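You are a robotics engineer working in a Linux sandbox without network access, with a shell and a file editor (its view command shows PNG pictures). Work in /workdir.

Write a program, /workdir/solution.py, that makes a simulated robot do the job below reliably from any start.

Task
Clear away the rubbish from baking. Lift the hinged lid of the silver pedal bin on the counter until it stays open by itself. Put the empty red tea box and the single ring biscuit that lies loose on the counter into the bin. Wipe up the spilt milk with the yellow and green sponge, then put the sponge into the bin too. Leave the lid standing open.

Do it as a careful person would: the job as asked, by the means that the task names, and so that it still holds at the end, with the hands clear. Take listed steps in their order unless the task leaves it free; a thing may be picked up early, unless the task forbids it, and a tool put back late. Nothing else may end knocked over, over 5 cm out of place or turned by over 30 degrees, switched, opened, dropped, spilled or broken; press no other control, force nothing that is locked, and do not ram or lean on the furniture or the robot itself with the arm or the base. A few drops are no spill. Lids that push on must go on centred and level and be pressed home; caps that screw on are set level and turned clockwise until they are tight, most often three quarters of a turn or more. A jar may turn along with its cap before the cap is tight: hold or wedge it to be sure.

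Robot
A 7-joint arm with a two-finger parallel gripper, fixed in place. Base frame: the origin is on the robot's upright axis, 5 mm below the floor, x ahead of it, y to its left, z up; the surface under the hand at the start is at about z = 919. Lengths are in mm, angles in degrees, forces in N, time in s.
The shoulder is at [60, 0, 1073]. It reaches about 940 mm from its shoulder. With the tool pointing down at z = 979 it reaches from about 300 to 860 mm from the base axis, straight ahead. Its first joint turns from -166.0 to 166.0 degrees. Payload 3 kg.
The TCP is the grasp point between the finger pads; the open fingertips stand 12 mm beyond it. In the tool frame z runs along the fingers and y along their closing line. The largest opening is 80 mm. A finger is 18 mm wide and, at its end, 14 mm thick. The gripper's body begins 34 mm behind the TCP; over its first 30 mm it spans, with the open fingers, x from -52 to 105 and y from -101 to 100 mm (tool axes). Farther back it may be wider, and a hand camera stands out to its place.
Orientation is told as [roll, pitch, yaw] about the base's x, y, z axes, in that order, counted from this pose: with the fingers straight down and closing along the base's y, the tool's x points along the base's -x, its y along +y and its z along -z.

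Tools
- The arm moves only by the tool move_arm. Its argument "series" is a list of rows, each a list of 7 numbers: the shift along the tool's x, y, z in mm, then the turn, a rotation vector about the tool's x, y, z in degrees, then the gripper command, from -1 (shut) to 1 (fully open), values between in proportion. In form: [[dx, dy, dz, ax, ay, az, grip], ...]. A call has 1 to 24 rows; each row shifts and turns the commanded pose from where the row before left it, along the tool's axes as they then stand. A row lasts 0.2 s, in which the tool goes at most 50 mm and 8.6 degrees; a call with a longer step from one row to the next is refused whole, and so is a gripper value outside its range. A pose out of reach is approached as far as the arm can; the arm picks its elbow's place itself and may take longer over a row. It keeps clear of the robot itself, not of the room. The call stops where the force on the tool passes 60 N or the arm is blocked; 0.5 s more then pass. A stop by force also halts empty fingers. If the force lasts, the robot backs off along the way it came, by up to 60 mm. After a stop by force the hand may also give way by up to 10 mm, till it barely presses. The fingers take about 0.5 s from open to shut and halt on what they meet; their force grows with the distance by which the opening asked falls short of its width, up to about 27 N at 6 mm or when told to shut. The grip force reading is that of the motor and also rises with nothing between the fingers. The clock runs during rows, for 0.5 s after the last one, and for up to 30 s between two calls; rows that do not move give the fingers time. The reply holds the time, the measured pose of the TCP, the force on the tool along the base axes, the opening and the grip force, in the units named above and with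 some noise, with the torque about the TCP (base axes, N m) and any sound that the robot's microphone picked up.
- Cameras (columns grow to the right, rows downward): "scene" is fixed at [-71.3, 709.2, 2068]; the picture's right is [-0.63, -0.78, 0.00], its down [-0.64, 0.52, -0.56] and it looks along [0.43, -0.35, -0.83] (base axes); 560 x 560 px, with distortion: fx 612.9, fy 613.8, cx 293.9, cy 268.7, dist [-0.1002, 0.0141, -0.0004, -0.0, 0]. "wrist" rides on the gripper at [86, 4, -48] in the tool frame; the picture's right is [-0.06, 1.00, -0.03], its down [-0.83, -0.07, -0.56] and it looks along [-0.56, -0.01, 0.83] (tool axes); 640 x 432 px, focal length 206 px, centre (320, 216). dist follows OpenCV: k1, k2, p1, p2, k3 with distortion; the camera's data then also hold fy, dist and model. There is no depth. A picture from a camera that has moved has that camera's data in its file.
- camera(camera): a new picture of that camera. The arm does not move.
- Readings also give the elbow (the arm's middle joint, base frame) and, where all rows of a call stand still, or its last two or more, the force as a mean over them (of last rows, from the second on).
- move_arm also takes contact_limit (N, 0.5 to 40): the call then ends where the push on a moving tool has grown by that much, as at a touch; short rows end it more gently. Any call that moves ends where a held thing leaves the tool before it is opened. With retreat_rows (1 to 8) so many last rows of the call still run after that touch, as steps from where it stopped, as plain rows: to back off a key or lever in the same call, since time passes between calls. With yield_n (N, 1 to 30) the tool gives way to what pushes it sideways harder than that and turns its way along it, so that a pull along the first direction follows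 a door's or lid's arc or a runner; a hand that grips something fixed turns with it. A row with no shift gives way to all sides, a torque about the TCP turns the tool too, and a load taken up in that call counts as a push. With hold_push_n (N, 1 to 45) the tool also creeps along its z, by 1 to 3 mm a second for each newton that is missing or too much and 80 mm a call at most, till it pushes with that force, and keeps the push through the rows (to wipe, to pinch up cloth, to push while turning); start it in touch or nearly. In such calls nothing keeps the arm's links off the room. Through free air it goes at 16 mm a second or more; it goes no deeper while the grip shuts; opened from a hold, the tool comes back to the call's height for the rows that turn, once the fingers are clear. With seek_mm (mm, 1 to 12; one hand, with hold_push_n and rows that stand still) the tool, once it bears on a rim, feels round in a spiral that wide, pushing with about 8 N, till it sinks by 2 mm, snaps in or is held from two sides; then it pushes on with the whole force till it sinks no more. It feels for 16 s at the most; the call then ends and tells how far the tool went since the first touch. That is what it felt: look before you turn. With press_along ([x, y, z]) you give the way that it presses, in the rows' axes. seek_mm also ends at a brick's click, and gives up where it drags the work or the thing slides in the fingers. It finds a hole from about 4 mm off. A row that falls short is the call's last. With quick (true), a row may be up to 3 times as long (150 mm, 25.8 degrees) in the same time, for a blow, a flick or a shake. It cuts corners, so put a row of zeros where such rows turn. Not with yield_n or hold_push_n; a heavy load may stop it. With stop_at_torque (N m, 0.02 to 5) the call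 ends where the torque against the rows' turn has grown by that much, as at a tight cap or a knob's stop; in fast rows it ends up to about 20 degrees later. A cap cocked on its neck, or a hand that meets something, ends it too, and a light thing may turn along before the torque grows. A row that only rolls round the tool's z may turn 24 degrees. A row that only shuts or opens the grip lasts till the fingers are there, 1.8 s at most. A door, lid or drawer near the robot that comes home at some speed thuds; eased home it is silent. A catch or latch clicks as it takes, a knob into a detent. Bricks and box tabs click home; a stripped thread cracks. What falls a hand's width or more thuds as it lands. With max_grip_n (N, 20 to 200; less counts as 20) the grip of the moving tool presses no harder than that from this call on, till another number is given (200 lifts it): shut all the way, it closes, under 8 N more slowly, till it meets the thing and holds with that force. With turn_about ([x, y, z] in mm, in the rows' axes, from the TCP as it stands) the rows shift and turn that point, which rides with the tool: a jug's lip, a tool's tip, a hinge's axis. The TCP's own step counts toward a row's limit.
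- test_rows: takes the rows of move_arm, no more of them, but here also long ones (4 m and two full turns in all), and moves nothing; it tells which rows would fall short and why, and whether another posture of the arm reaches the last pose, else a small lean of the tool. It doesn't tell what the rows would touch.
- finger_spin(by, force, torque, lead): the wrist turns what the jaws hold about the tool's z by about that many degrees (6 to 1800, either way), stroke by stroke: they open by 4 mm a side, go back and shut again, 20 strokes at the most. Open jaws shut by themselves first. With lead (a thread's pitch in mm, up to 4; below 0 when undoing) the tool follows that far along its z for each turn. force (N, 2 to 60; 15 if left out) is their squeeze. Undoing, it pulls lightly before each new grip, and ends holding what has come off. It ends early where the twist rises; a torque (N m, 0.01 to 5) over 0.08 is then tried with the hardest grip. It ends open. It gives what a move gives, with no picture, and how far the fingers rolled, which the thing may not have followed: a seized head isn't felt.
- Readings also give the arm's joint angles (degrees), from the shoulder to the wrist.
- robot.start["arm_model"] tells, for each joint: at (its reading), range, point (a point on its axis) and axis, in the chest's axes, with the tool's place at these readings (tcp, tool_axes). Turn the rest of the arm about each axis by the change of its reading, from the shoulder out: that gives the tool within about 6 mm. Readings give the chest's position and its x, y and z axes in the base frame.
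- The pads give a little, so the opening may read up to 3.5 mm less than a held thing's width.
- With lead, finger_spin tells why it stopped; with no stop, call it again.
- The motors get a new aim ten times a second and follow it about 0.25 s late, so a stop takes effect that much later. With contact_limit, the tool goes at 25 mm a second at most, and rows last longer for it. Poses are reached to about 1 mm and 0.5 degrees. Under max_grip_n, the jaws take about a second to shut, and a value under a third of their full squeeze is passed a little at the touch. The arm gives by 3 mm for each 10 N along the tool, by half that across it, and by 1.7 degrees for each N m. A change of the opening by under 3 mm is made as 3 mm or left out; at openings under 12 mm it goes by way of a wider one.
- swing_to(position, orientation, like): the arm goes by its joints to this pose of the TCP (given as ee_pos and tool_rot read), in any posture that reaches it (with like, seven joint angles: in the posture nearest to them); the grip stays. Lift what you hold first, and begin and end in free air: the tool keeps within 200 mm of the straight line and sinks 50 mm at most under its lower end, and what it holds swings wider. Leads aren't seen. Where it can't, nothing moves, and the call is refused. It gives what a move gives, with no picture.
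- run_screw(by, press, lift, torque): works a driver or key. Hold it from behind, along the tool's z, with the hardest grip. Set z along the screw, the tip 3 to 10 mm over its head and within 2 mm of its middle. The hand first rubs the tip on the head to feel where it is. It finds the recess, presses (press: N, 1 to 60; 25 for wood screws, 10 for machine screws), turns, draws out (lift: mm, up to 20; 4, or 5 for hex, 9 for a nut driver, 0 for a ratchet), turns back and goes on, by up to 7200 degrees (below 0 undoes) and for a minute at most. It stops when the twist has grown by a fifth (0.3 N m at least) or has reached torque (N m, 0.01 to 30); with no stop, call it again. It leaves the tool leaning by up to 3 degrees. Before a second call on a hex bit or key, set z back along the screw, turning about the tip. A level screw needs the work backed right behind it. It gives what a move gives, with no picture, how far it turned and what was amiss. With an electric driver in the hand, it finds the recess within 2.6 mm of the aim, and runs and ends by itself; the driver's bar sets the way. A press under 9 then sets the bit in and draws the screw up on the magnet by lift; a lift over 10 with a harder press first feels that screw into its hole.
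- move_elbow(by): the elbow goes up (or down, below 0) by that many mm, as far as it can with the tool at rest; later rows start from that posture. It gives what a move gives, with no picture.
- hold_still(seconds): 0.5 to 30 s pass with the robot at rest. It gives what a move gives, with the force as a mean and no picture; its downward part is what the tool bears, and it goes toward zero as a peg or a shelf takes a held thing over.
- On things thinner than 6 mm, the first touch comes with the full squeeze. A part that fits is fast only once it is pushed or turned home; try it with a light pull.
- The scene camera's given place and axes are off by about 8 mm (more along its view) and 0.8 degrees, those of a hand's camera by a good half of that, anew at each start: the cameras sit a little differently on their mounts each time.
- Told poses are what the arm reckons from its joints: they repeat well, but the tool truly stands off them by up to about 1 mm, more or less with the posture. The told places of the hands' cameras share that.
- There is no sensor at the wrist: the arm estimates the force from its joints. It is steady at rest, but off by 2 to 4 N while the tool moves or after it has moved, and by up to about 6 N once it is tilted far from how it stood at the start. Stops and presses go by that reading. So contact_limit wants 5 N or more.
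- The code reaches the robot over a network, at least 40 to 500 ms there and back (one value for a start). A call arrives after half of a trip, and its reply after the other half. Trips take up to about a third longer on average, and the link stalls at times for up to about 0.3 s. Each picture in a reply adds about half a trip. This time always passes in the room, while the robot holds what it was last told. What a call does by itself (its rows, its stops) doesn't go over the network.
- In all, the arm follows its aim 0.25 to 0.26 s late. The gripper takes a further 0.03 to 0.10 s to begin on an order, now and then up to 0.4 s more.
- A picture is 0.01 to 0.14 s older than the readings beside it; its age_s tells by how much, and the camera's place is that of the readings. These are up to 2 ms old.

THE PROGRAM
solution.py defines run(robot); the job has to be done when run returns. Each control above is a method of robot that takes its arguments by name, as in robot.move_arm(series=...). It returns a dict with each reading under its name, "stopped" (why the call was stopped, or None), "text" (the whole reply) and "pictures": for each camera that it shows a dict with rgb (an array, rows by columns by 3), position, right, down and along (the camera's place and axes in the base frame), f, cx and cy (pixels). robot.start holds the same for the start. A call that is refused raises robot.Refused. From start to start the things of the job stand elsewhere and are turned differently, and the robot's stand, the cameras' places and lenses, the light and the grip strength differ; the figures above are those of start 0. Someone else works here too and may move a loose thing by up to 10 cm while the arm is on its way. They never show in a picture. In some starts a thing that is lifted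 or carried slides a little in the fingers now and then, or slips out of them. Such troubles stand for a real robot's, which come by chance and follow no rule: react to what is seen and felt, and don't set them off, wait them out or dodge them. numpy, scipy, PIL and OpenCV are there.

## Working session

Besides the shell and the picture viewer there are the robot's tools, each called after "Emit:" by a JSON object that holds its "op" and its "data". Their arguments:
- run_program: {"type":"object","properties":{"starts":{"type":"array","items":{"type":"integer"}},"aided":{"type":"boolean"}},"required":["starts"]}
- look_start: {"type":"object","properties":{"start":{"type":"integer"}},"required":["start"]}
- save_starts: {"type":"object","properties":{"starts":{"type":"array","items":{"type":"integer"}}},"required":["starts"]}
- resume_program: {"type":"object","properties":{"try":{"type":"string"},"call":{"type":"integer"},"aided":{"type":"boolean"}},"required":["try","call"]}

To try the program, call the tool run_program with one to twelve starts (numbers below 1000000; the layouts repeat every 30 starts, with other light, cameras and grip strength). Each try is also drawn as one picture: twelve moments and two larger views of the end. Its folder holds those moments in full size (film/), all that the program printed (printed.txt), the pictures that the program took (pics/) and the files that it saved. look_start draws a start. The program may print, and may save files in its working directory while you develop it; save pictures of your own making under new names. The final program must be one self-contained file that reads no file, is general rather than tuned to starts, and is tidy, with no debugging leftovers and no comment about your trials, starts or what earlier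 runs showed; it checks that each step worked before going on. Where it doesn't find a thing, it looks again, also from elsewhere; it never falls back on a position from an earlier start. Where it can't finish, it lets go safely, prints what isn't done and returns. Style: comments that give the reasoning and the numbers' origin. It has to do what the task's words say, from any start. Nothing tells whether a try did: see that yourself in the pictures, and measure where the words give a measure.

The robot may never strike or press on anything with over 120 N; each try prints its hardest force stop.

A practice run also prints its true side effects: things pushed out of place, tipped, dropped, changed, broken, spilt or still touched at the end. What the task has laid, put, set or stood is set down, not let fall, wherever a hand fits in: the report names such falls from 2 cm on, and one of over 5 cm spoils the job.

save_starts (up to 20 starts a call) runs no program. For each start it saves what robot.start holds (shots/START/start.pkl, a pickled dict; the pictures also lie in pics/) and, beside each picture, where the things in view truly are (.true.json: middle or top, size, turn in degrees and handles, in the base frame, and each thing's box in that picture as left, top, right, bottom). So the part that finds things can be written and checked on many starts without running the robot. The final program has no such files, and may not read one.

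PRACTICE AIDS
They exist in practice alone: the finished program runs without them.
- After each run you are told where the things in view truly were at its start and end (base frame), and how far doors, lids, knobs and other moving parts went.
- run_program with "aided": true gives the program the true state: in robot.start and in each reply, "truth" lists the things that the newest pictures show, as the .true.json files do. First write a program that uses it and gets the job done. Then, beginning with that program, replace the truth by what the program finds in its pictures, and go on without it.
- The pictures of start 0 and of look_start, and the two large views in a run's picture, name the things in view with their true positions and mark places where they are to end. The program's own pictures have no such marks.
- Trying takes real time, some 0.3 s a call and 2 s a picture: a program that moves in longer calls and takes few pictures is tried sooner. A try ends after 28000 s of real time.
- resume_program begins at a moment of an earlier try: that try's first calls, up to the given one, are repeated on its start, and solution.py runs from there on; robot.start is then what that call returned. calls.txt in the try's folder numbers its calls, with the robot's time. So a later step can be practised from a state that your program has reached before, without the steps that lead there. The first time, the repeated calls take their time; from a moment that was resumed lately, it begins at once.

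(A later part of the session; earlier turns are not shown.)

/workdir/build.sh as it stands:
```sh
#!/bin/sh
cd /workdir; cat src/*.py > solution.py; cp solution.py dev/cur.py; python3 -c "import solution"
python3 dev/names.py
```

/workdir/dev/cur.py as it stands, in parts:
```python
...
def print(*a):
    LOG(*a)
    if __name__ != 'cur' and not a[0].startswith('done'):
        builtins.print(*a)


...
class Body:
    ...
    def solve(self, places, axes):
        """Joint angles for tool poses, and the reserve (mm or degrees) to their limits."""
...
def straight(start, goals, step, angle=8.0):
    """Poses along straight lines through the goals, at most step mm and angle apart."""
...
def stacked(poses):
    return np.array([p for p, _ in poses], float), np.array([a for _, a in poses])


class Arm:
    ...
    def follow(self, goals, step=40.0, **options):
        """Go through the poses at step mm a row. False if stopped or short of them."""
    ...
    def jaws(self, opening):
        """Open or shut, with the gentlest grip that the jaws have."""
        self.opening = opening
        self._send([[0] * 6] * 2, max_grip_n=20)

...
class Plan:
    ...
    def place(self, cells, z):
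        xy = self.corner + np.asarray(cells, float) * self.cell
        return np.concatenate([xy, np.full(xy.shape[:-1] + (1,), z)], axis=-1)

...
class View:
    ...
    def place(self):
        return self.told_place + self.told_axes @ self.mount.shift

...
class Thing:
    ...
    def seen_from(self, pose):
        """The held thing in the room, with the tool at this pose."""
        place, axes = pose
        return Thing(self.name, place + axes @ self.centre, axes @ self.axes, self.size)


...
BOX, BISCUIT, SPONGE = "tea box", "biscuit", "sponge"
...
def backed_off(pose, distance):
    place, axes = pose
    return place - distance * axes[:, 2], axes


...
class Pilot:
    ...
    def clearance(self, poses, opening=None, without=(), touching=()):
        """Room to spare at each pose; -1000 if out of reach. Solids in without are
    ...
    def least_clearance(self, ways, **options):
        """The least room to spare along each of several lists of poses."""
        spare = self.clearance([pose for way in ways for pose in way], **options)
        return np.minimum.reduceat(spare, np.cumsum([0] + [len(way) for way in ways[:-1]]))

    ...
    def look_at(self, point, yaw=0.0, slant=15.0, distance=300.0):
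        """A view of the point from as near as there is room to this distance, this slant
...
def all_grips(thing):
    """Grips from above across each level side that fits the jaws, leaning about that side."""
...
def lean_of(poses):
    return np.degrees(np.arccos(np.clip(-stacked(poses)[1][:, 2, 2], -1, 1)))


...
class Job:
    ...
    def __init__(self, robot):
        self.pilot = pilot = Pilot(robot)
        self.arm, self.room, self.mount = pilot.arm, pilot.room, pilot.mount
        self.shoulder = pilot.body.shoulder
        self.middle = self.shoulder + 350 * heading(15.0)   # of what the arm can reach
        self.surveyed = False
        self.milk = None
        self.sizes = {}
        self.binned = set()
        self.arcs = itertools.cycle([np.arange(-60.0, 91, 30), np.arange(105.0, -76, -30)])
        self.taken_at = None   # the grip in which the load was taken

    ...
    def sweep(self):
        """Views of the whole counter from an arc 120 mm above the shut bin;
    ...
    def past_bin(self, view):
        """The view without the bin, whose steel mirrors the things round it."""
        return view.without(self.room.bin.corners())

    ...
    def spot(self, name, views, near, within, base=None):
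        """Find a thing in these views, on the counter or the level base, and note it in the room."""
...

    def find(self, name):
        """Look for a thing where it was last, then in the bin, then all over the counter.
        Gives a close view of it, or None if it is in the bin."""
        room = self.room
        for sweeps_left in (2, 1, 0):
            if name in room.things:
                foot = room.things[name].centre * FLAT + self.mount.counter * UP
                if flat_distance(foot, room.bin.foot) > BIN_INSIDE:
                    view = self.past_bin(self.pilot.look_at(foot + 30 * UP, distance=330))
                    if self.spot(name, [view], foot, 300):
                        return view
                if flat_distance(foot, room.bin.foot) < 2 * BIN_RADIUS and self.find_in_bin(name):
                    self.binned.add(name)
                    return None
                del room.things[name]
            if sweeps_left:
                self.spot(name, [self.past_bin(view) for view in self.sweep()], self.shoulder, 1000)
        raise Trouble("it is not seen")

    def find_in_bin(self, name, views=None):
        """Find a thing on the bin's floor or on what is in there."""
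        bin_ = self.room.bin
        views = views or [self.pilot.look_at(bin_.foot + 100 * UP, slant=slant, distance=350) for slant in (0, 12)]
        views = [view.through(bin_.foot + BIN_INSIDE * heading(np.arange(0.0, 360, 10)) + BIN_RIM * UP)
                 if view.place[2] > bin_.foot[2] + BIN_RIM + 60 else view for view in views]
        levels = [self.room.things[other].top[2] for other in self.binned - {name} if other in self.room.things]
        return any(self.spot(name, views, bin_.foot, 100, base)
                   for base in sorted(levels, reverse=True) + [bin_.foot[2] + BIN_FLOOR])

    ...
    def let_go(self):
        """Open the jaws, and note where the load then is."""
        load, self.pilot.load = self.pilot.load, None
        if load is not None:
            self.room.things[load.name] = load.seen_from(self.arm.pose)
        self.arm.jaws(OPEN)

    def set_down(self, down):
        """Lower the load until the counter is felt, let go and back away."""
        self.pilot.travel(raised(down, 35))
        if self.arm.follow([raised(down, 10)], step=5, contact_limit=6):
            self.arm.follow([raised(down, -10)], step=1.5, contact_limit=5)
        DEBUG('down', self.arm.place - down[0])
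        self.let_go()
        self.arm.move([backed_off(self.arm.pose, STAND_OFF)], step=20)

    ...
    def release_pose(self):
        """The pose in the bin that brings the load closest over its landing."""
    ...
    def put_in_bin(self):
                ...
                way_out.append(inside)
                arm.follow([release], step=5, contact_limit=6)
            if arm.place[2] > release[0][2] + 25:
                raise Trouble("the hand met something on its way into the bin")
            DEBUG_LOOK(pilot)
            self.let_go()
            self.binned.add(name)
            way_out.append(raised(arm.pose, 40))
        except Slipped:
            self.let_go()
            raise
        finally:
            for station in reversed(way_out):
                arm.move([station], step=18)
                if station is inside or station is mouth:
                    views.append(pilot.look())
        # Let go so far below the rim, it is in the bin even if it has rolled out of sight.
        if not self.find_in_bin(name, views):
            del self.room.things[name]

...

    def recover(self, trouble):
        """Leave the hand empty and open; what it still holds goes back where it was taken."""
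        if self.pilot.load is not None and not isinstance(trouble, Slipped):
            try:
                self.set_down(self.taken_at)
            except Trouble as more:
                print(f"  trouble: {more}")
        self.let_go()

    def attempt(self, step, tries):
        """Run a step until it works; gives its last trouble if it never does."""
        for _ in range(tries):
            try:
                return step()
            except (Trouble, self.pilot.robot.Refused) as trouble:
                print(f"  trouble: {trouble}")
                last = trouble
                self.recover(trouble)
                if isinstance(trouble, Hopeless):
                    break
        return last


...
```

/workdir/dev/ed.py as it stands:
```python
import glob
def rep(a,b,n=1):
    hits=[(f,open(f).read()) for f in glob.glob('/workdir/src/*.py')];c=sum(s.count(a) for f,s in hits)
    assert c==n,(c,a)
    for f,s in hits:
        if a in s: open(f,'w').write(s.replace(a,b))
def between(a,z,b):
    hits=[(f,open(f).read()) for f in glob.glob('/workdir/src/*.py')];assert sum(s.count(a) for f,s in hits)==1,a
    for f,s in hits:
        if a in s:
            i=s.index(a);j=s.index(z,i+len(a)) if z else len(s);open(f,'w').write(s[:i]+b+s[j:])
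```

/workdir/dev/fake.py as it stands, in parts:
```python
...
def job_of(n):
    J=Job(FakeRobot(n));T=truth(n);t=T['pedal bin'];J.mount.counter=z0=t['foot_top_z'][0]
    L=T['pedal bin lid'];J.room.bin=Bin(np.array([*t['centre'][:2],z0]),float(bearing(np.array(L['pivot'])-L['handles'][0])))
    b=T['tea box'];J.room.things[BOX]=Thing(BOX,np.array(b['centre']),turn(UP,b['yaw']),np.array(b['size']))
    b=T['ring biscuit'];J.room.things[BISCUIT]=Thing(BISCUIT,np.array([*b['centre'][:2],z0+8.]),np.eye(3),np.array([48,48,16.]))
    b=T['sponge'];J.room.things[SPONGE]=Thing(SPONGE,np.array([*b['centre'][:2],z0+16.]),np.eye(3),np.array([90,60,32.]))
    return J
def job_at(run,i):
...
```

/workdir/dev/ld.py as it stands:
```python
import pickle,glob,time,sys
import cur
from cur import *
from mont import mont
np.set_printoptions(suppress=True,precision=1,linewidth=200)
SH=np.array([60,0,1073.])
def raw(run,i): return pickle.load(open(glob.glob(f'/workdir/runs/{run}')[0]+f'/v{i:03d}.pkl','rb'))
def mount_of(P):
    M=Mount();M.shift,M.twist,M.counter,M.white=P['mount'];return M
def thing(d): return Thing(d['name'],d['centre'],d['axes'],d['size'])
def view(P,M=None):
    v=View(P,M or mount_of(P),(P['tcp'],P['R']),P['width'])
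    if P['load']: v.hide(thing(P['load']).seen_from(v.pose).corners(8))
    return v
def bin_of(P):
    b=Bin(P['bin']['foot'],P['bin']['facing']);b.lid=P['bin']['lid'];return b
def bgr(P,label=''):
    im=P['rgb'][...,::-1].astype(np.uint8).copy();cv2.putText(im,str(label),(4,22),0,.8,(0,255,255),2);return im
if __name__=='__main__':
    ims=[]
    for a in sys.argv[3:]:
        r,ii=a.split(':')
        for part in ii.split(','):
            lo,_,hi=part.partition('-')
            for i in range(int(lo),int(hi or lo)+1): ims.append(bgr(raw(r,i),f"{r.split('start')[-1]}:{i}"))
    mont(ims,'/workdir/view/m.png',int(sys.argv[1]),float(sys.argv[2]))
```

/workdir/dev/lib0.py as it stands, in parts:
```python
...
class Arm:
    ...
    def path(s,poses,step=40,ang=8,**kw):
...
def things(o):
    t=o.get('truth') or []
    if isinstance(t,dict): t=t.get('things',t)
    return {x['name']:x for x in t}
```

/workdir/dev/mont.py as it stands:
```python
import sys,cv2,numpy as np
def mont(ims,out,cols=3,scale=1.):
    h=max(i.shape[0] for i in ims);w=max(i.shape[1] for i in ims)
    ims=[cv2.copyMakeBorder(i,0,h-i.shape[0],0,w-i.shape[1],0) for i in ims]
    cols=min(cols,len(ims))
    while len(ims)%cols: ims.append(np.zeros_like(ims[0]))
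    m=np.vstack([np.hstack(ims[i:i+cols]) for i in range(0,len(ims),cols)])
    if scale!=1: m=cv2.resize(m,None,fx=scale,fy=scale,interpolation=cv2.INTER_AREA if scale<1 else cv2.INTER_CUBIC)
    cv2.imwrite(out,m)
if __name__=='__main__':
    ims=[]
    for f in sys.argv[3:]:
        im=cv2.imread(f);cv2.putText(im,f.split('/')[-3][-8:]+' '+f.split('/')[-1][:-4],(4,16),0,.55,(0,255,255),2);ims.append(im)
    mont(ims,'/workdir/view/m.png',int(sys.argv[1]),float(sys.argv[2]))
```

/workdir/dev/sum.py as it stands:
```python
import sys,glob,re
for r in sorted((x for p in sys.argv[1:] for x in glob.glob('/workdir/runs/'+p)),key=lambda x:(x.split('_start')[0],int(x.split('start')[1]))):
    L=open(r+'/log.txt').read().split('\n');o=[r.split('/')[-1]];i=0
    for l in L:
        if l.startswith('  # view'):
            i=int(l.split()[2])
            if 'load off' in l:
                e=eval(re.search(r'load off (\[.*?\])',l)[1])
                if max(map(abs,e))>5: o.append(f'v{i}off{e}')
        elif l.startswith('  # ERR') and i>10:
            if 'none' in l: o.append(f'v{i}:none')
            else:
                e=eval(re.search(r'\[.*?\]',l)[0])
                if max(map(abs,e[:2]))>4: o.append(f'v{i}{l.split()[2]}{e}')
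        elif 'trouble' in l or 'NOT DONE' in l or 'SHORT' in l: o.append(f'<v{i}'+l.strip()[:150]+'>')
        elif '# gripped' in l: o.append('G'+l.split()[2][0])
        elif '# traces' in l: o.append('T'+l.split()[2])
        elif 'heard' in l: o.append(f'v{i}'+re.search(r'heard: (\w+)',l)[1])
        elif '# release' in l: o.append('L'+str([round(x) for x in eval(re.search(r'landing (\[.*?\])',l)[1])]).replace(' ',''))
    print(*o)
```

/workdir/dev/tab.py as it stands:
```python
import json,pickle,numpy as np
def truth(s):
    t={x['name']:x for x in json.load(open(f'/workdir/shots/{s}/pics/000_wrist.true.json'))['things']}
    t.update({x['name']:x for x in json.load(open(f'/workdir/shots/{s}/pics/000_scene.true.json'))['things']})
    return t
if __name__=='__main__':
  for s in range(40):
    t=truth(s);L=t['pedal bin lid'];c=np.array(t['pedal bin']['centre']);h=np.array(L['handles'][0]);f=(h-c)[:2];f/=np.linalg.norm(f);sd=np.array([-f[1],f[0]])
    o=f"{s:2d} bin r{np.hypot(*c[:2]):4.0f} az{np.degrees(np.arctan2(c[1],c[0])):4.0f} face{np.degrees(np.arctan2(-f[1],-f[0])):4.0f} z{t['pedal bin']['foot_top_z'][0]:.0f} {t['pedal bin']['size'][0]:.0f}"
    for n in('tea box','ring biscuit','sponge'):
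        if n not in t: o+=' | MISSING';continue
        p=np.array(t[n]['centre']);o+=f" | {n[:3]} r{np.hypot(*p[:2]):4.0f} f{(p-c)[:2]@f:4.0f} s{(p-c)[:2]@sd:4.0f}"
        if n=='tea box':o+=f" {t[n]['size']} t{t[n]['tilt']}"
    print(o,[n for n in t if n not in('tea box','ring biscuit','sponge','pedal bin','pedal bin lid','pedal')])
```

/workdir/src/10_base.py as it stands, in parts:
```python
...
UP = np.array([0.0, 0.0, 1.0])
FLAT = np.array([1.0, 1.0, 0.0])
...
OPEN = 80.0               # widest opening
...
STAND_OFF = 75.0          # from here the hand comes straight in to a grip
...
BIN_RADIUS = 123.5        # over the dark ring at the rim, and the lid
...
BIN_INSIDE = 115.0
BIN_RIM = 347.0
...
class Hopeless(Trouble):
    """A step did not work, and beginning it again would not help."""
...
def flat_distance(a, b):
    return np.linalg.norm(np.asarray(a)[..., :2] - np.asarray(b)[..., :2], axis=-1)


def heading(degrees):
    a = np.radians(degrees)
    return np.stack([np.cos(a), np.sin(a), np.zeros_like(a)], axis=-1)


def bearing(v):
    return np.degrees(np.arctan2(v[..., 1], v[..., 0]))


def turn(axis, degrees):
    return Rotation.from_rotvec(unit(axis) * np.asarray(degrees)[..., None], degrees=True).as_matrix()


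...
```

```bash
cd /workdir && cat > /tmp/e.py <<'EOF'
import sys; sys.path.insert(0,'/workdir/dev')
from ed import *
rep('''    if __name__ != 'cur' and not a[0].startswith('done'):
        builtins.print(*a)
''','''    if __name__ != 'cur' and not a[0].startswith('done') and a[0] not in SAID and len(SAID) < 4:
        SAID.add(a[0])
        builtins.print(*a)
SAID = set()
''')
between('    def find(self, name):','    def find_in_bin','''    def find(self, name):
        """Look for a thing where it was last, then in the bin, then all over the counter.
        Gives a close view of it, or None if it is in the bin."""
        room = self.room
        for sweeps_left in (2, 1, 0):
            last = room.things[name].centre if name in room.things else self.lost.get(name)
            if last is not None:
                foot = last * FLAT + self.mount.counter * UP
                if flat_distance(foot, room.bin.foot) > BIN_INSIDE:
                    view = self.past_bin(self.pilot.look_at(foot + 30 * UP, distance=330))
                    if self.spot(name, [view], foot, 300):
                        return view
                if flat_distance(foot, room.bin.foot) < 2 * BIN_RADIUS and self.find_in_bin(name):
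                    self.binned.add(name)
                    return None
                room.things.pop(name, None)
            if sweeps_left:
                self.spot(name, [self.past_bin(view) for view in self.sweep()], self.shoulder, 1000)
        raise Hopeless("it is not seen")

''')
rep('''        self.binned = set()
''','''        self.binned = set()
        self.lost = {}         # where things slipped out of the hand
''')
rep('''    def set_down(self, down):''','''    def lose(self):
        """Note where the load slipped out, and open the jaws."""
        load, self.pilot.load = self.pilot.load, None
        self.lost[load.name] = load.seen_from(self.arm.pose).centre
        self.arm.jaws(OPEN)

    def set_down(self, down):''')
rep('''        except Slipped:
            self.let_go()
            raise
''','''        except Slipped:
            self.lose()
            raise
''')
between('    def recover(self','    def attempt','''    def recover(self, trouble):
        """Leave the hand empty, open and clear; what it still holds goes back where it was taken."""
        pilot, arm = self.pilot, self.arm
        if pilot.load is not None and not isinstance(trouble, Slipped):
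            try:
                return self.set_down(self.taken_at)
            except Trouble as more:
                print(f"  trouble: {more}")
        if pilot.load is not None:
            self.lose()
        arm.jaws(OPEN)
        if arm.place[2] < self.mount.counter + 160:
            ways = [straight(arm.pose, [away(arm.pose, STAND_OFF)], 25) for away in (raised, backed_off)]
            arm.follow(ways[np.argmax(pilot.least_clearance(ways, without=["counter"]))], step=25, contact_limit=10)

''')
EOF
python3 /tmp/e.py && ./build.sh
```

```text
(no output)
```

Emit:
{"op": "run_program", "data": {"starts": [10,1,5,7,8,9], "aided": true}}

```text
start 10: the program ran to its end; ended at 455 s after 254 calls; force stops 0; side effects: sponge was laid on the spill, not wiped over it; picture: runs/029_start10/film.png
truly, at the start (base frame, mm): pedal bin lid middle [173.0, 674.0, 1273.0], turned to -0.0 degrees (shut 0.0, open 94.0); ring biscuit middle [380.0, 369.0, 917.0], turned -64.0 degrees; pedal bin middle [173.0, 675.0, 1083.0], turned 1.0 degrees; tea box middle [772.0, 450.0, 948.0], turned 65.0 degrees; sponge middle [608.0, 558.0, 926.0]
truly, at the end (base frame, mm): pedal bin lid middle [170.0, 816.0, 1385.0], turned to 90.9 degrees (shut 0.0, open 94.0); ring biscuit middle [381.0, 363.0, 917.0], turned -58.0 degrees; pedal bin middle [173.0, 675.0, 1083.0], turned 1.0 degrees; tea box middle [560.0, 457.0, 948.0], turned -57.0 degrees; sponge middle [614.0, 587.0, 926.0]
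truly, parts that move: pedal bin lid turns from 0 (shut) to 94 (open) degrees: -0 at the start, -0 to 90.9 on the way, 90.9 at the end; pedal turns from 0 (shut) to 6 (open) degrees: -0 at the start, -0 to -0 on the way, -0 at the end; kitchen scale tare button slides from 0 (shut) to 2 (open) mm: -0 at the start, -0 to -0 on the way, -0 at the end; spice drawer slides from 0 (shut) to 380 (open) mm: 0 at the start, 0 to 0 on the way, 0 at the end
  trouble: it slipped out of the fingers
  trouble: the arm did not get there (out of reach)
NOT DONE: put the tea box into the bin: the arm did not get there (out of reach)
  trouble: no way into the bin is in reach

start 1: the program ran to its end; ended at 353 s after 144 calls; force stops 0; side effects: none; picture: runs/029_start1/film.png
truly, at the start (base frame, mm): pedal bin lid middle [617.0, 13.0, 1276.0], turned to -0.0 degrees (shut 0.0, open 94.0); ring biscuit middle [334.0, -279.0, 920.0], turned 102.0 degrees; pedal bin middle [618.0, 13.0, 1085.0], turned -83.0 degrees; tea box middle [466.0, -435.0, 951.0], turned -171.0 degrees; sponge middle [561.0, -288.0, 929.0]; pedal middle [469.0, -5.0, 952.0], turned to -0.0 degrees (shut 0.0, open 6.0); glass mixing bowl middle [769.0, -329.0, 963.0], turned -141.0 degrees
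truly, at the end (base frame, mm): pedal bin lid middle [755.0, 30.0, 1388.0], turned to 89.7 degrees (shut 0.0, open 94.0); pedal bin middle [618.0, 13.0, 1085.0], turned -83.0 degrees; sponge middle [628.0, 22.0, 1116.0]
truly, parts that move: pedal bin lid turns from 0 (shut) to 94 (open) degrees: -0 at the start, -0 to 89.7 on the way, 89.7 at the end; pedal turns from 0 (shut) to 6 (open) degrees: -0 at the start, -0 to -0 on the way, -0 at the end; spice drawer slides from 0 (shut) to 380 (open) mm: 0 at the start, 0 to 0 on the way, 0 at the end; kitchen scale tare button slides from 0 (shut) to 2 (open) mm: -0 at the start, -0 to -0 on the way, -0 at the end; dial turns from 0 (shut) to 355 (open) degrees: 0 at the start, 0 to 0 on the way, 0 at the end

start 5: the program ran to its end; ended at 383 s after 165 calls; force stops 0; side effects: none; picture: runs/029_start5/film.png
truly, at the start (base frame, mm): pedal bin lid middle [478.0, 478.0, 1279.0], turned to -0.0 degrees (shut 0.0, open 94.0); ring biscuit middle [642.0, 223.0, 922.0], turned 49.0 degrees; pedal bin middle [478.0, 479.0, 1088.0], turned -46.0 degrees; tea box middle [765.0, -115.0, 953.0], turned 39.0 degrees; sponge middle [644.0, 86.0, 932.0]
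truly, at the end (base frame, mm): pedal bin lid middle [578.0, 575.0, 1391.0], turned to 89.8 degrees (shut 0.0, open 94.0); pedal bin middle [478.0, 479.0, 1088.0], turned -46.0 degrees; tea box middle [479.0, 480.0, 1015.0], turned -67.0 degrees; sponge middle [453.0, 471.0, 1117.0]
truly, parts that move: pedal bin lid turns from 0 (shut) to 94 (open) degrees: -0 at the start, -0 to 89.8 on the way, 89.8 at the end; pedal turns from 0 (shut) to 6 (open) degrees: -0 at the start, -0 to -0 on the way, -0 at the end; kitchen scale tare button slides from 0 (shut) to 2 (open) mm: -0 at the start, -0 to -0 on the way, -0 at the end; spice drawer slides from 0 (shut) to 380 (open) mm: 0 at the start, 0 to 0 on the way, 0 at the end; dial turns from 0 (shut) to 355 (open) degrees: 0 at the start, 0 to 0 on the way, 0 at the end
  trouble: it slipped out of the fingers

start 7: the program ran to its end; ended at 629 s after 319 calls; force stops 0; side effects: none; picture: runs/029_start7/film.png
truly, at the start (base frame, mm): pedal bin lid middle [610.0, 450.0, 1271.0], turned to -0.0 degrees (shut 0.0, open 94.0); ring biscuit middle [637.0, 281.0, 914.0], turned -99.0 degrees; pedal bin middle [611.0, 450.0, 1080.0], turned -76.0 degrees; tea box middle [503.0, -118.0, 947.0], turned -34.0 degrees; sponge middle [403.0, 2.0, 924.0]
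truly, at the end (base frame, mm): pedal bin lid middle [747.0, 483.0, 1382.0], turned to 90.6 degrees (shut 0.0, open 94.0); ring biscuit middle [637.0, 281.0, 914.0], turned -99.0 degrees; pedal bin middle [611.0, 450.0, 1080.0], turned -76.0 degrees; tea box middle [595.0, -3.0, 981.0], turned -94.0 degrees; sponge middle [402.0, 7.0, 924.0]
truly, parts that move: pedal bin lid turns from 0 (shut) to 94 (open) degrees: -0 at the start, -0 to 90.6 on the way, 90.6 at the end; pedal turns from 0 (shut) to 6 (open) degrees: -0 at the start, -0 to -0 on the way, -0 at the end; spice drawer slides from 0 (shut) to 380 (open) mm: 0 at the start, 0 to 0 on the way, 0 at the end
  trouble: no way into the bin is in reach
NOT DONE: put the tea box into the bin: no way into the bin is in reach
  trouble: there is no room for the hand to take it
NOT DONE: put the biscuit into the bin: there is no room for the hand to take it

start 8: the program ran to its end; ended at 346 s after 155 calls; force stops 0; side effects: none; picture: runs/029_start8/film.png
truly, at the start (base frame, mm): pedal bin lid middle [273.0, 652.0, 1282.0], turned to -0.0 degrees (shut 0.0, open 94.0); ring biscuit middle [426.0, 206.0, 926.0], turned -169.0 degrees; pedal bin middle [274.0, 653.0, 1092.0], turned -36.0 degrees; tea box middle [671.0, 135.0, 957.0], turned -126.0 degrees; sponge middle [194.0, 298.0, 935.0]
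truly, at the end (base frame, mm): pedal bin lid middle [357.0, 766.0, 1394.0], turned to 90.3 degrees (shut 0.0, open 94.0); pedal bin middle [274.0, 653.0, 1092.0], turned -36.0 degrees; tea box middle [272.0, 662.0, 1019.0], turned 148.0 degrees; sponge middle [272.0, 649.0, 1123.0]
truly, parts that move: pedal bin lid turns from 0 (shut) to 94 (open) degrees: -0 at the start, -0 to 90.3 on the way, 90.3 at the end; pedal turns from 0 (shut) to 6 (open) degrees: -0 at the start, -0 to -0 on the way, -0 at the end; spice drawer slides from 0 (shut) to 380 (open) mm: 0 at the start, 0 to 0 on the way, 0 at the end; dial turns from 0 (shut) to 355 (open) degrees: 0 at the start, 0 to 0 on the way, 0 at the end
  trouble: it slipped out of the fingers

start 9: the program ran to its end; ended at 343 s after 141 calls; force stops 0; side effects: none; picture: runs/029_start9/film.png
truly, at the start (base frame, mm): pedal bin lid middle [413.0, 518.0, 1276.0], turned to -0.0 degrees (shut 0.0, open 94.0); ring biscuit middle [607.0, 305.0, 919.0], turned -68.0 degrees; pedal bin middle [413.0, 519.0, 1085.0], turned -25.0 degrees; tea box middle [697.0, 88.0, 953.0], turned -41.0 degrees; sponge middle [418.0, 166.0, 929.0]
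truly, at the end (base frame, mm): pedal bin lid middle [473.0, 645.0, 1388.0], turned to 90.1 degrees (shut 0.0, open 94.0); pedal bin middle [413.0, 519.0, 1085.0], turned -25.0 degrees; sponge middle [403.0, 518.0, 1113.0]
truly, parts that move: pedal bin lid turns from 0 (shut) to 94 (open) degrees: -0 at the start, -0 to 90.1 on the way, 90.1 at the end; pedal turns from 0 (shut) to 6 (open) degrees: -0 at the start, -0 to -0 on the way, -0 at the end; spice drawer slides from 0 (shut) to 380 (open) mm: 0 at the start, 0 to 0 on the way, 0 at the end
```

```bash
cd /workdir; python3 dev/sum.py '029*' | cut -c1-700
```

```text
029_start1 Gt Gt L[0,0,24] Gb L[8,8,176] Gs T0.0 L[10,8,193]
029_start5 Gt <v14trouble: it slipped out of the fingers> Gt v17thud <v17trouble: it slipped out of the fingers> Gt Gt L[0,0,24] v25off[6.5, -0.9, 3.1] v26off[6.5, -1.0, 3.4] Gb L[-5,-7,174] Gs T0.0 L[-4,-10,190]
029_start7 Gt Gt L[0,0,24] <v18trouble: no way into the bin is in reach> Gt L[0,0,24] <v21trouble: no way into the bin is in reach> Gt L[0,0,24] <v24trouble: no way into the bin is in reach> Gt L[0,0,24] <v27trouble: no way into the bin is in reach> Gt L[0,0,24] <v30trouble: no way into the bin is in reach> Gt L[0,0,24] <v33trouble: no way into the bin is in reach> Gt L[0,0,24] <v36trouble: no way into the bin is in reach> Gt L[0,0,24] <v39trouble: no way into the bin is in reach> <v39NOT DONE: put the tea box into the bin: no way into the bin is in reach> <v40trouble: there is no room for the hand to take it> <v41trouble: there is no room for the hand to take it> <v42trouble: there is no ro
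029_start8 Gt Gt L[0,0,24] v18thud <v18trouble: it slipped out of the fingers> Gt L[0,0,24] Gb L[-2,-1,176] Gs T0.0 L[-2,-3,193]
029_start9 Gt Gt L[0,0,24] Gb L[-10,0,173] Gs T0.0 L[-12,-2,189]
029_start10 Gt <v14trouble: it slipped out of the fingers> Gt <v17trouble: it slipped out of the fingers> Gt <v20# SHORT [-86.05, 469.84, 1065.72] [-59.2, 419.9, 1085.3] [160.9, -3.7, -39.6, 121.4, -33.0, 94.5, -20.2] 1392.0]> <v20trouble: the arm did not get there (out of reach)> <v20# SHORT [674.58, 480.32, 995.55] [591.3, 414.6, 1131.7] [163.7, -52.8, -92.2, 81.5, -54.9, 90.2, -60.0] ]> <v20trouble: the arm did not get there (out of reach)> v20thud <v20# SHORT [566.26, 454.26, 1206.78] [592.4, 414.4, 1132.3] [163.6, -52.9, -92.3, 81.3, -54.5, 90.1, -59.2] 1]> <v20trouble: the arm did not get there (out of reach)> <v20# SHORT [566.26, 454.26, 1206.78] [592.5, 414.2, 1133.4] [163.7, -52.7, 
```

```bash
cd /workdir && for s in 5 10; do echo == $s; awk '/view 13 /,/view 21 /' runs/029_start$s/log.txt | grep -v "# tea box" | head -32 | cut -c1-200; done; echo == 8; awk '/view 17 /,/view 21 /' runs/029_start8/log.txt | grep -v "# tea box" | cut -c1-200
```

```text
== 5
  # view 13 119.2 [-0.3, 12.3, -9.9, 85.1, 2.2, 74.0, -0.9]
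  # ERR tea box [-2.84, 2.98, 0.13] [-4.5, -1.88, 0.95] 2 0
  # plan -573.64 [30.0, 60.0] [634.44, -47.85, 1042.66]
  # view 14 123.6 [-16.6, 14.4, -3.2, 110.8, 38.4, 45.3, -84.1]
  # ERR tea box [-2.62, 0.04, 0.24] [-2.59, -0.98, 1.17] 2 0
  # ERR tea box [-2.62, 0.54, 0.13] [-2.29, -0.84, 0.95] 2 0
  # gripped tea box 69.5 16.4 69.16
  ! 132.5 [711.5, -158.4, 1007.5] 61.8 ['stopped in row 3: the held thing left the tool; the commanded pose is now the measured one']
  trouble: it slipped out of the fingers
  # view 15 141.3 [-1.2, 11.3, -9.5, 86.5, 1.8, 73.4, -0.6]
  # ERR tea box [-2.65, 2.7, 0.28] [-3.62, -1.46, 1.25] 2 0
  # plan -571.22 [30.0, 60.0] [778.41, 43.04, 1043.54]
  # view 16 145.7 [-16.2, 10.8, -5.0, 115.8, 39.6, 43.6, -84.5]
  # ERR tea box [-2.7, 0.14, 0.06] [-2.29, -0.84, 0.8] 2 0
  # ERR tea box [-2.2, 1.14, -0.05] [-2.44, -0.91, 0.58] 2 0
  # gripped tea box 69.5 16.6 69.09
  # view 17 155.0 [-15.5, 15.1, -3.8, 113.2, 40.2, 41.7, -84.8] load off [-0.8, -1.3, 1.7] 0 69.2 16.3
  ! 158.8 [715.9, -93.7, 1159.2] 52.0 ['heard: thud', 'stopped in row 13: the held thing left the tool; the commanded pose is now the measured one']
  trouble: it slipped out of the fingers
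  # view 18 163.8 [0.3, 29.7, -8.2, 55.6, 4.1, 97.9, -1.1]
  # ERR tea box [-2.25, 2.26, 0.21] [-2.29, -0.84, 1.1] 2 0
  # plan -570.5 [30.0, 60.0] [632.95, -47.31, 1044.86]
  # view 19 168.6 [-22.1, 12.4, -0.4, 112.3, 37.4, 50.2, -92.5]
  # ERR tea box [-1.75, 0.48, 0.13] [-1.71, -0.56, 0.95] 2 0
  # ERR tea box [-1.25, 1.48, -0.05] [-1.56, -0.49, 0.58] 2 0
  # gripped tea box 69.5 16.1 69.51
  # view 20 177.9 [-21.0, 16.3, 1.0, 110.5, 38.2, 47.8, -92.7] load off [0.1, -0.6, -0.5] 0 69.5 15.6
  ! 190.2 [633.6, -47.2, 1046.4] 69.5 ['stopped in row 9: the force on the tool changed by as much as was asked; the commanded pose now lies on the ro']
  # down [0.65, 0.11, 1.54]
  # view 21 197.3 [-3.8, 4.9, -1.7, 91.0, 0.0, 87.4, 0.4]
== 10
  # view 13 116.7 [19.3, 20.0, 15.6, 82.2, -6.3, 57.3, 2.9]
  # ERR tea box [-3.22, 0.64, -0.58] [-1.64, -0.71, -0.15] 2 0
  # plan -573.71 [30.0, 60.0] [577.7, 409.0, 1028.36]
  # view 14 121.0 [7.6, 32.8, 23.2, 89.9, 10.1, 36.7, -46.9]
  # ERR tea box [-2.72, 0.14, 0.1] [-1.77, -0.78, 1.2] 2 0
  # ERR tea box [-2.72, 0.64, -0.01] [-1.5, -0.65, 0.98] 2 0
  # gripped tea box 64.0 16.1 64.35
  ! 132.7 [743.8, 392.8, 1003.8] 53.5 ['stopped in row 4: the held thing left the tool; the commanded pose is now the measured one']
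  trouble: it slipped out of the fingers
  # view 15 140.8 [20.0, 17.2, 13.9, 86.1, -5.5, 55.9, 3.0]
  # ERR tea box [-2.52, 1.22, -0.54] [-1.23, -0.52, -0.08] 2 0
  # plan -573.53 [30.0, 60.0] [577.43, 408.77, 1028.77]
  # view 16 145.2 [7.6, 31.5, 22.5, 92.0, 12.0, 35.6, -47.4]
  # ERR tea box [-1.71, 2.13, -0.09] [-0.27, -0.07, 0.83] 2 0
  # ERR tea box [-2.21, 1.13, -0.09] [-1.5, -0.65, 0.83] 2 0
  # gripped tea box 63.7 16.3 64.35
  # view 17 154.5 [10.2, 36.8, 21.5, 86.7, 9.6, 35.3, -46.5] load off [-0.3, -1.6, 0.0] 1 63.7 16.7
  ! 160.7 [635.8, 399.5, 1099.9] 49.7 ['stopped in row 24: the held thing left the tool; the commanded pose is now the measured one']
  trouble: it slipped out of the fingers
  # view 18 166.2 [19.5, 16.7, 18.5, 80.5, -5.8, 74.6, 2.8]
  # ERR tea box [-1.8, 1.7, -0.77] [-2.18, -0.97, -0.53] 2 0
  # plan -546.55 [0.0, 90.0] [-103.24, 480.12, 1027.82]
  # view 19 173.3 [27.2, 54.6, 25.3, 42.9, -20.5, 85.5, -135.2]
  # ERR tea box [-0.3, 0.7, -0.39] [-2.18, -0.97, 0.23] 2 0
  # ERR tea box [-0.8, 1.2, -0.73] [-1.23, -0.52, -0.45] 2 0
  # gripped tea box 63.7 16.8 64.48
  # view 20 183.1 [27.6, 53.6, 21.7, 48.5, -17.7, 80.3, -134.9] load off [-0.0, 1.6, 0.2] 0 63.7 16.1
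  ! 200.2 [-59.2, 419.9, 1085.3] 63.7 ["out of reach, approached as far as the arm can: row 17 (row 17: the arm would meet the robot's body; short by "]
  # SHORT [-86.05, 469.84, 1065.72] [-59.2, 419.9, 1085.3] [160.9, -3.7, -39.6, 121.4, -33.0, 94.5, -20.2] 1392.0]
out of reach, approached as far as the arm can: row 17 (row 17: the arm would meet the robot's body; short by 7.0 mm and 6.0 degrees)
joints allow a turn about the tool's z of: [20.0, -180.0]
chest position: [-0.0, -0.0, 1073.2]
== 8
  # view 17 154.4 [22.0, -4.7, -28.5, 113.3, -2.6, 70.8, -57.4]
  # ERR tea box [0.61, 0.03, -1.38] [-0.91, -0.24, 1.28] 0 90
  # ERR tea box [0.61, -0.47, -1.15] [-0.47, -0.03, 1.36] 0 90
  # gripped tea box 70.4 16.8 70.97
  # view 18 164.2 [20.9, -3.9, -27.9, 117.2, -1.7, 66.2, -57.6] load off [0.0, -0.0, -1.1] 90 70.4 16.7
  # release [-0.42, -1.29, 199.0, 13.75, 0.0, 0.0] landing [0.0, 0.0, 24.0] -71.15
  # way in 6.5 27.32 6.61 [30.0, 30.0, 10.0, 0.0]
  ! 167.6 [593.7, 153.4, 1225.8] 52.7 ['heard: thud', 'stopped in row 8: the held thing left the tool; the commanded pose is now the measured one']
  trouble: it slipped out of the fingers
  # view 19 172.0 [29.5, 4.7, -12.5, 90.7, 1.0, 87.6, -0.3]
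  # ERR tea box [0.73, -0.73, -1.53] [-1.21, -0.38, 1.98] 0 90
  # view 20 175.4 [21.4, 0.5, -17.0, 108.1, 0.2, 71.4, -53.8]
  # ERR tea box [0.73, 0.77, -1.45] [-1.06, -0.31, 1.82] 0 90
  # ERR tea box [-0.0, -0.22, -1.08] [-0.32, 0.04, 1.36] 0 90
  # gripped tea box 70.2 15.7 71.04
  # view 21 185.0 [20.7, 1.1, -16.3, 111.6, 0.4, 67.4, -52.7] load off [-0.2, 0.0, -0.9] 90 70.2 16.6
```

```bash
cd /workdir && ls runs/027_start10 | head; ls dev; sed -n 40,62p runs/029_start10/calls.txt | tr '\n' ';'; python3 - <<'EOF'
import pickle
P=pickle.load(open('/workdir/runs/029_start10/v017.pkl','rb'))
print(P['truth']['tea box'])
EOF
```

```text
calls.txt
dry.png
film
film.png
pics
printed.txt
solution.py
cal.pkl
count.txt
cur.py
ed.py
fake.py
ld.py
lib0.py
mont.py
names.py
p_drop.py
p_tower.py
p_tower2.py
show.py
sum.py
t1.py
t10.py
t11.py
t12.py
t13.py
t14.py
t15.py
t16.py
t17.py
t18.py
t19.py
t2.py
t20.py
t21.py
t3.py
t4.py
t5.py
t6.py
t7.py
t8.py
t9.py
tab.py
40 120.1 s move_arm;41 121.0 s move_elbow;42 121.3 s camera;43 124.4 s move_arm;44 128.1 s move_arm;45 130.8 s move_arm;46 132.7 s move_arm;47 133.8 s move_arm;48 134.8 s move_arm;49 138.3 s move_arm;50 140.8 s move_arm;51 141.0 s camera;52 144.3 s move_arm;53 145.2 s move_elbow;54 145.4 s camera;55 147.8 s move_arm;56 151.4 s move_arm;57 153.3 s move_arm;58 154.5 s move_arm;59 154.7 s camera;60 160.7 s move_arm;61 161.8 s move_arm;62 162.8 s move_arm;{'name': 'tea box', 'centre': [763.0, 431.0, 989.0], 'size': [138.0, 65.0, 75.0], 'yaw': 64.0, 'tilt': 1, 'foot_top_z': [950.0, 1027.0]}
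```

```bash
cd /workdir/dev && python3 ld.py 2 1 029_start10:17 029_start5:17,20 029_start8:18
```

```text
(no output)
```

View /workdir/view/m.png

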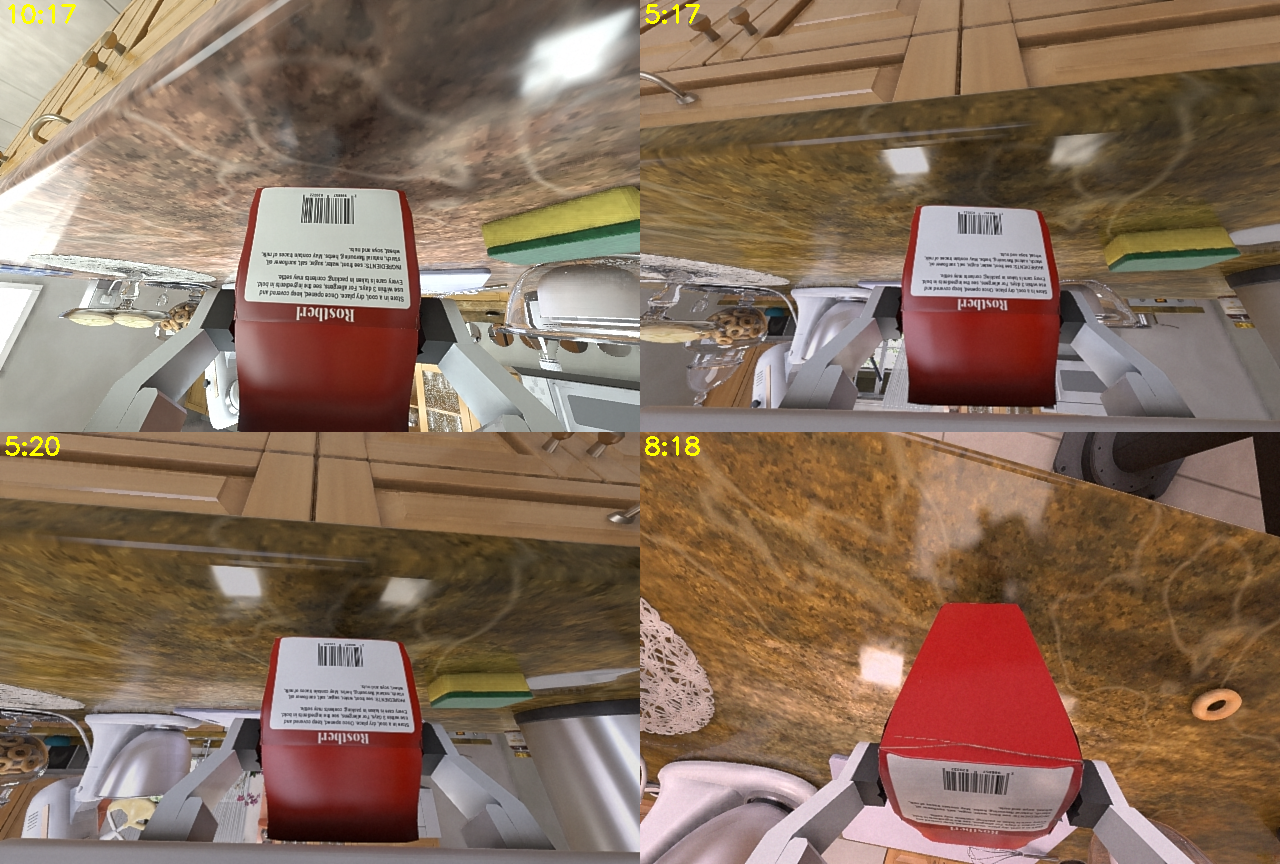

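```bash
cd /workdir/dev && grep -E "bowl|release|mount" ../runs/029_start7/log.txt | head -5 && cat > t22.py <<'EOF'
from fake import *
import io,contextlib
with contextlib.redirect_stdout(io.StringIO()): J,P=job_at('029_start7',18)
print(J.pilot.body.range.T, J.room.bowl, J.room.bin.foot, J.shoulder)
rel=J.release_pose()
bin_,(place,axes)=J.room.bin,rel
azimuth=bearing(bin_.foot-J.shoulder);over=place*FLAT+(bin_.foot[2]+BIN_RIM)*UP
for lean in (0,5,10,20,30,45,60):
    a=turn(heading(azimuth-90),np.array(float(lean)))@axes
    poses=[(over+h*UP,a) for h in (-120,-80,-45,0,30,60,100,140,180)]
    print(lean,J.pilot.body.solve(*stacked(poses))[1].round(),J.pilot.clearance(poses).round())
with contextlib.redirect_stdout(io.StringIO()): J,P=job_at('029_start7',41)
t=J.room.things[BISCUIT];G=all_grips(t);print(t.centre)
c=J.pilot.least_clearance([[backed_off(g,d) for d in (0,35,75)] for g in G],opening=80,without=[BISCUIT,'counter'])
c2=J.pilot.clearance(G,without=[BISCUIT],touching=['counter'])
for i in np.argsort(-c)[:6]: print(c[i].round(),c2[i].round(),lean_of([G[i]]),bearing(-G[i][1][:,0]).round())
EOF
python3 t22.py
```

```text
  # bowl [801.42, 146.02, 127.25] 0.46
  # bowl [802.42, 145.65, 127.62] 0.42
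  # mount [2.52, 0.06, 6.01] [-0.33, -0.19, -0.17] 907.32
  # release [2.92, 11.3, 199.0, 41.25, 0.0, 0.0] landing [0.0, 0.0, 24.0] -51.8
  # release [4.21, 10.94, 199.0, 33.75, 0.0, 0.0] landing [0.0, 0.0, 24.0] -49.38
[[-164.  -99. -164.    6. -164.  -33. -209.]
 [ 164.   99.  164.  174.  164.  179.  119.]] [802.4 145.7 127.6] [610.7 449.1 907.3] [  59.8   -0.1 1073.2]
  # release [2.92, 11.3, 199.0, 41.25, 0.0, 0.0] landing [0.0, 0.0, 24.0] -51.8
0 [  27.   10.   -6.  -29.  -45.  -62.  -85. -110. -137.] [    7.     7. -1000. -1000. -1000. -1000. -1000. -1000. -1000.]
5 [  46.   30.   14.   -9.  -25.  -42.  -66.  -91. -118.] [    5.     6.    10. -1000. -1000. -1000. -1000. -1000. -1000.]
10 [ 55.  49.  33.  11.  -6. -23. -47. -72. -99.] [    1.     1.     7.    28. -1000. -1000. -1000. -1000. -1000.]
20 [ 39.  44.  49.  50.  33.  16.  -8. -33. -60.] [   -8.    -8.    -2.    15.    17.    17. -1000. -1000. -1000.]
30 [ 23.  28.  33.  40.  44.  49.  31.   6. -21.] [  -15.   -15.   -15.    -2.    -2.    -2.    -2.    21. -1000.]
45 [-1.  4.  9. 15. 20. 24. 30. 37. 35.] [-1000.   -22.   -22.    -9.    -9.    -9.    -4.     0.     0.]
60 [-23. -10.  -1.  -8.  -4.  -0.   6.  12.  18.] [-1000. -1000. -1000. -1000. -1000. -1000.   -12.   -12.   -12.]
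[636.8 279.9 915.3]
-12.0 -12.0 [12.] -75.0
-12.0 -12.0 [12.] 105.0
-16.0 -16.0 [24.] 45.0
-16.0 -16.0 [24.] -60.0
-17.0 -17.0 [0.] 105.0
-17.0 -17.0 [0.] 105.0
```

```bash
cd /workdir/dev && cat tab.py | head -12; cat > t23.py <<'EOF'
from fake import *
import io,contextlib
for n in range(40):
    J=job_of(n);T=truth(n);b=T.get('glass mixing bowl')
    if b: J.room.bowl=np.array([*b['centre'][:2],128.])
    o=[n,'bowl' if b else '----', int(flat_distance(J.room.bin.foot,J.shoulder))]
    for name in (BOX,BISCUIT):
        t=J.room.things[name];G=all_grips(t)
        c=J.pilot.least_clearance([[backed_off(g,d) for d in (0,35,75)] for g in G],opening=80,without=[name,'counter',BOX])
        c2=J.pilot.clearance(G,without=[name,BOX],touching=['counter']);c=np.where(c2>=8,c,np.minimum(c,c2));L=lean_of(G).round()
        o+=[name,int(flat_distance(t.centre,J.room.bin.foot)-123),b and int(flat_distance(t.centre,J.room.bowl)-128),[int(c[L==l].max()) for l in np.unique(L)]]
    t=J.room.things[SPONGE];o+=['sponge',int(flat_distance(t.centre,J.room.bin.foot)-123),b and int(flat_distance(t.centre,J.room.bowl)-128)]
    if n<30: print(*o)
EOF
python3 t23.py; python3 ld.py 2 1 029_start7:4,40
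```

```text
import json,pickle,numpy as np
def truth(s):
    t={x['name']:x for x in json.load(open(f'/workdir/shots/{s}/pics/000_wrist.true.json'))['things']}
    t.update({x['name']:x for x in json.load(open(f'/workdir/shots/{s}/pics/000_scene.true.json'))['things']})
    return t
if __name__=='__main__':
  for s in range(40):
    t=truth(s);L=t['pedal bin lid'];c=np.array(t['pedal bin']['centre']);h=np.array(L['handles'][0]);f=(h-c)[:2];f/=np.linalg.norm(f);sd=np.array([-f[1],f[0]])
    o=f"{s:2d} bin r{np.hypot(*c[:2]):4.0f} az{np.degrees(np.arctan2(c[1],c[0])):4.0f} face{np.degrees(np.arctan2(-f[1],-f[0])):4.0f} z{t['pedal bin']['foot_top_z'][0]:.0f} {t['pedal bin']['size'][0]:.0f}"
    for n in('tea box','ring biscuit','sponge'):
        if n not in t: o+=' | MISSING';continue
        p=np.array(t[n]['centre']);o+=f" | {n[:3]} r{np.hypot(*p[:2]):4.0f} f{(p-c)[:2]@f:4.0f} s{(p-c)[:2]@sd:4.0f}"
0 ---- 618 tea box 502 None [141, 135, 127, 117, 107] biscuit 331 None [93, 109, 101, 113] sponge 468 None
1 bowl 558 tea box 350 193 [89, 84, 79, 72, 66] biscuit 284 309 [132, 149, 166, 151] sponge 183 84
2 ---- 627 tea box 274 None [108, 100, 92, 82, 70] biscuit 76 None [-17, -1, 14, 33] sponge 280 None
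3 ---- 644 tea box 421 None [186, 196, 198, 94, 61] biscuit 188 None [85, 97, 105, 133] sponge 309 None
4 ---- 610 tea box 472 None [47, 47, 47, 47, 47] biscuit 211 None [52, 68, 54, 41] sponge 356 None
5 ---- 635 tea box 536 None [133, 140, 146, 151, 153] biscuit 181 None [39, 49, 35, 23] sponge 303 None
6 ---- 538 tea box 554 None [-1000, 149, 133, 116, 93] biscuit 250 None [78, 84, 93, 53] sponge 350 None
7 ---- 711 tea box 455 None [130, 141, 141, 140, 140] biscuit 47 None [-16, 0, 9, 4] sponge 370 None
8 ---- 687 tea box 529 None [183, 189, 124, 120, 115] biscuit 349 None [149, 165, 180, 166] sponge 240 None
9 ---- 627 tea box 393 None [223, 230, 103, 85, 44] biscuit 165 None [23, 51, 89, 117] sponge 230 None
10 ---- 684 tea box 516 None [-1000, 99, 106, 107, 107] biscuit 246 None [133, 158, 165, 171] sponge 327 None
11 ---- 599 tea box 494 None [246, 257, 145, -1000, 121] biscuit 105 None [20, 33, 37, 38] sponge 180 None
12 ---- 640 tea box 549 None [43, 43, 41, -1000, 26] biscuit 77 None [18, 33, 46, 33] sponge 390 None
13 ---- 611 tea box 289 None [66, 69, -1000, -1000, 57] biscuit 116 None [56, 69, 67, 69] sponge 439 None
14 ---- 564 tea box 514 None [113, 120, 126, 131, 131] biscuit 228 None [76, 90, 86, 71] sponge 353 None
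15 ---- 646 tea box 287 None [59, 55, 48, 42, 41] biscuit 162 None [53, 68, 96, 115] sponge 442 None
16 ---- 644 tea box 446 None [-1000, -1000, -1000, -1000, 67] biscuit 284 None [97, 95, 95, 91] sponge 465 None
17 ---- 643 tea box 496 None [79, 60, 51, 41, 29] biscuit 343 None [59, 70, 71, 84] sponge 412 None
18 ---- 663 tea box 449 None [184, 128, -1000, -1000, -1000] biscuit 188 None [35, 70, 114, 130] sponge 307 None
19 ---- 608 tea box 415 None [138, 141, 142, 140, 137] biscuit 256 None [98, 133, 130, 109] sponge 501 None
20 ---- 567 tea box 257 None [97, 85, 70, 52, 33] biscuit 86 None [-6, 9, 21, 40] sponge 451 None
21 ---- 614 tea box 537 None [176, 73, -1000, -1000, -1000] biscuit 112 None [48, 59, 73, 67] sponge 344 None
22 ---- 649 tea box 490 None [172, 187, 186, 186, 186] biscuit 119 None [54, 68, 83, 76] sponge 322 None
23 ---- 629 tea box 347 None [80, 86, 86, 85, 82] biscuit 117 None [53, 67, 76, 70] sponge 464 None
24 ---- 621 tea box 517 None [99, 84, 66, 48, 28] biscuit 251 None [85, 112, 100, 82] sponge 359 None
25 ---- 618 tea box 213 None [-9, -57, -55, -49, -49] biscuit 88 None [17, 27, 37, 36] sponge 402 None
26 ---- 621 tea box 527 None [214, 224, 233, 236, 235] biscuit 98 None [10, 25, 29, 17] sponge 232 None
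27 ---- 662 tea box 523 None [102, 94, 86, -1000, 68] biscuit 320 None [114, 130, 145, 135] sponge 261 None
28 ---- 566 tea box 583 None [40, 40, 36, 22, 5] biscuit 161 None [23, 46, 86, 108] sponge 475 None
29 ---- 699 tea box 468 None [71, 76, 76, 75, 75] biscuit 49 None [-5, 8, 21, 8] sponge 311 None
```

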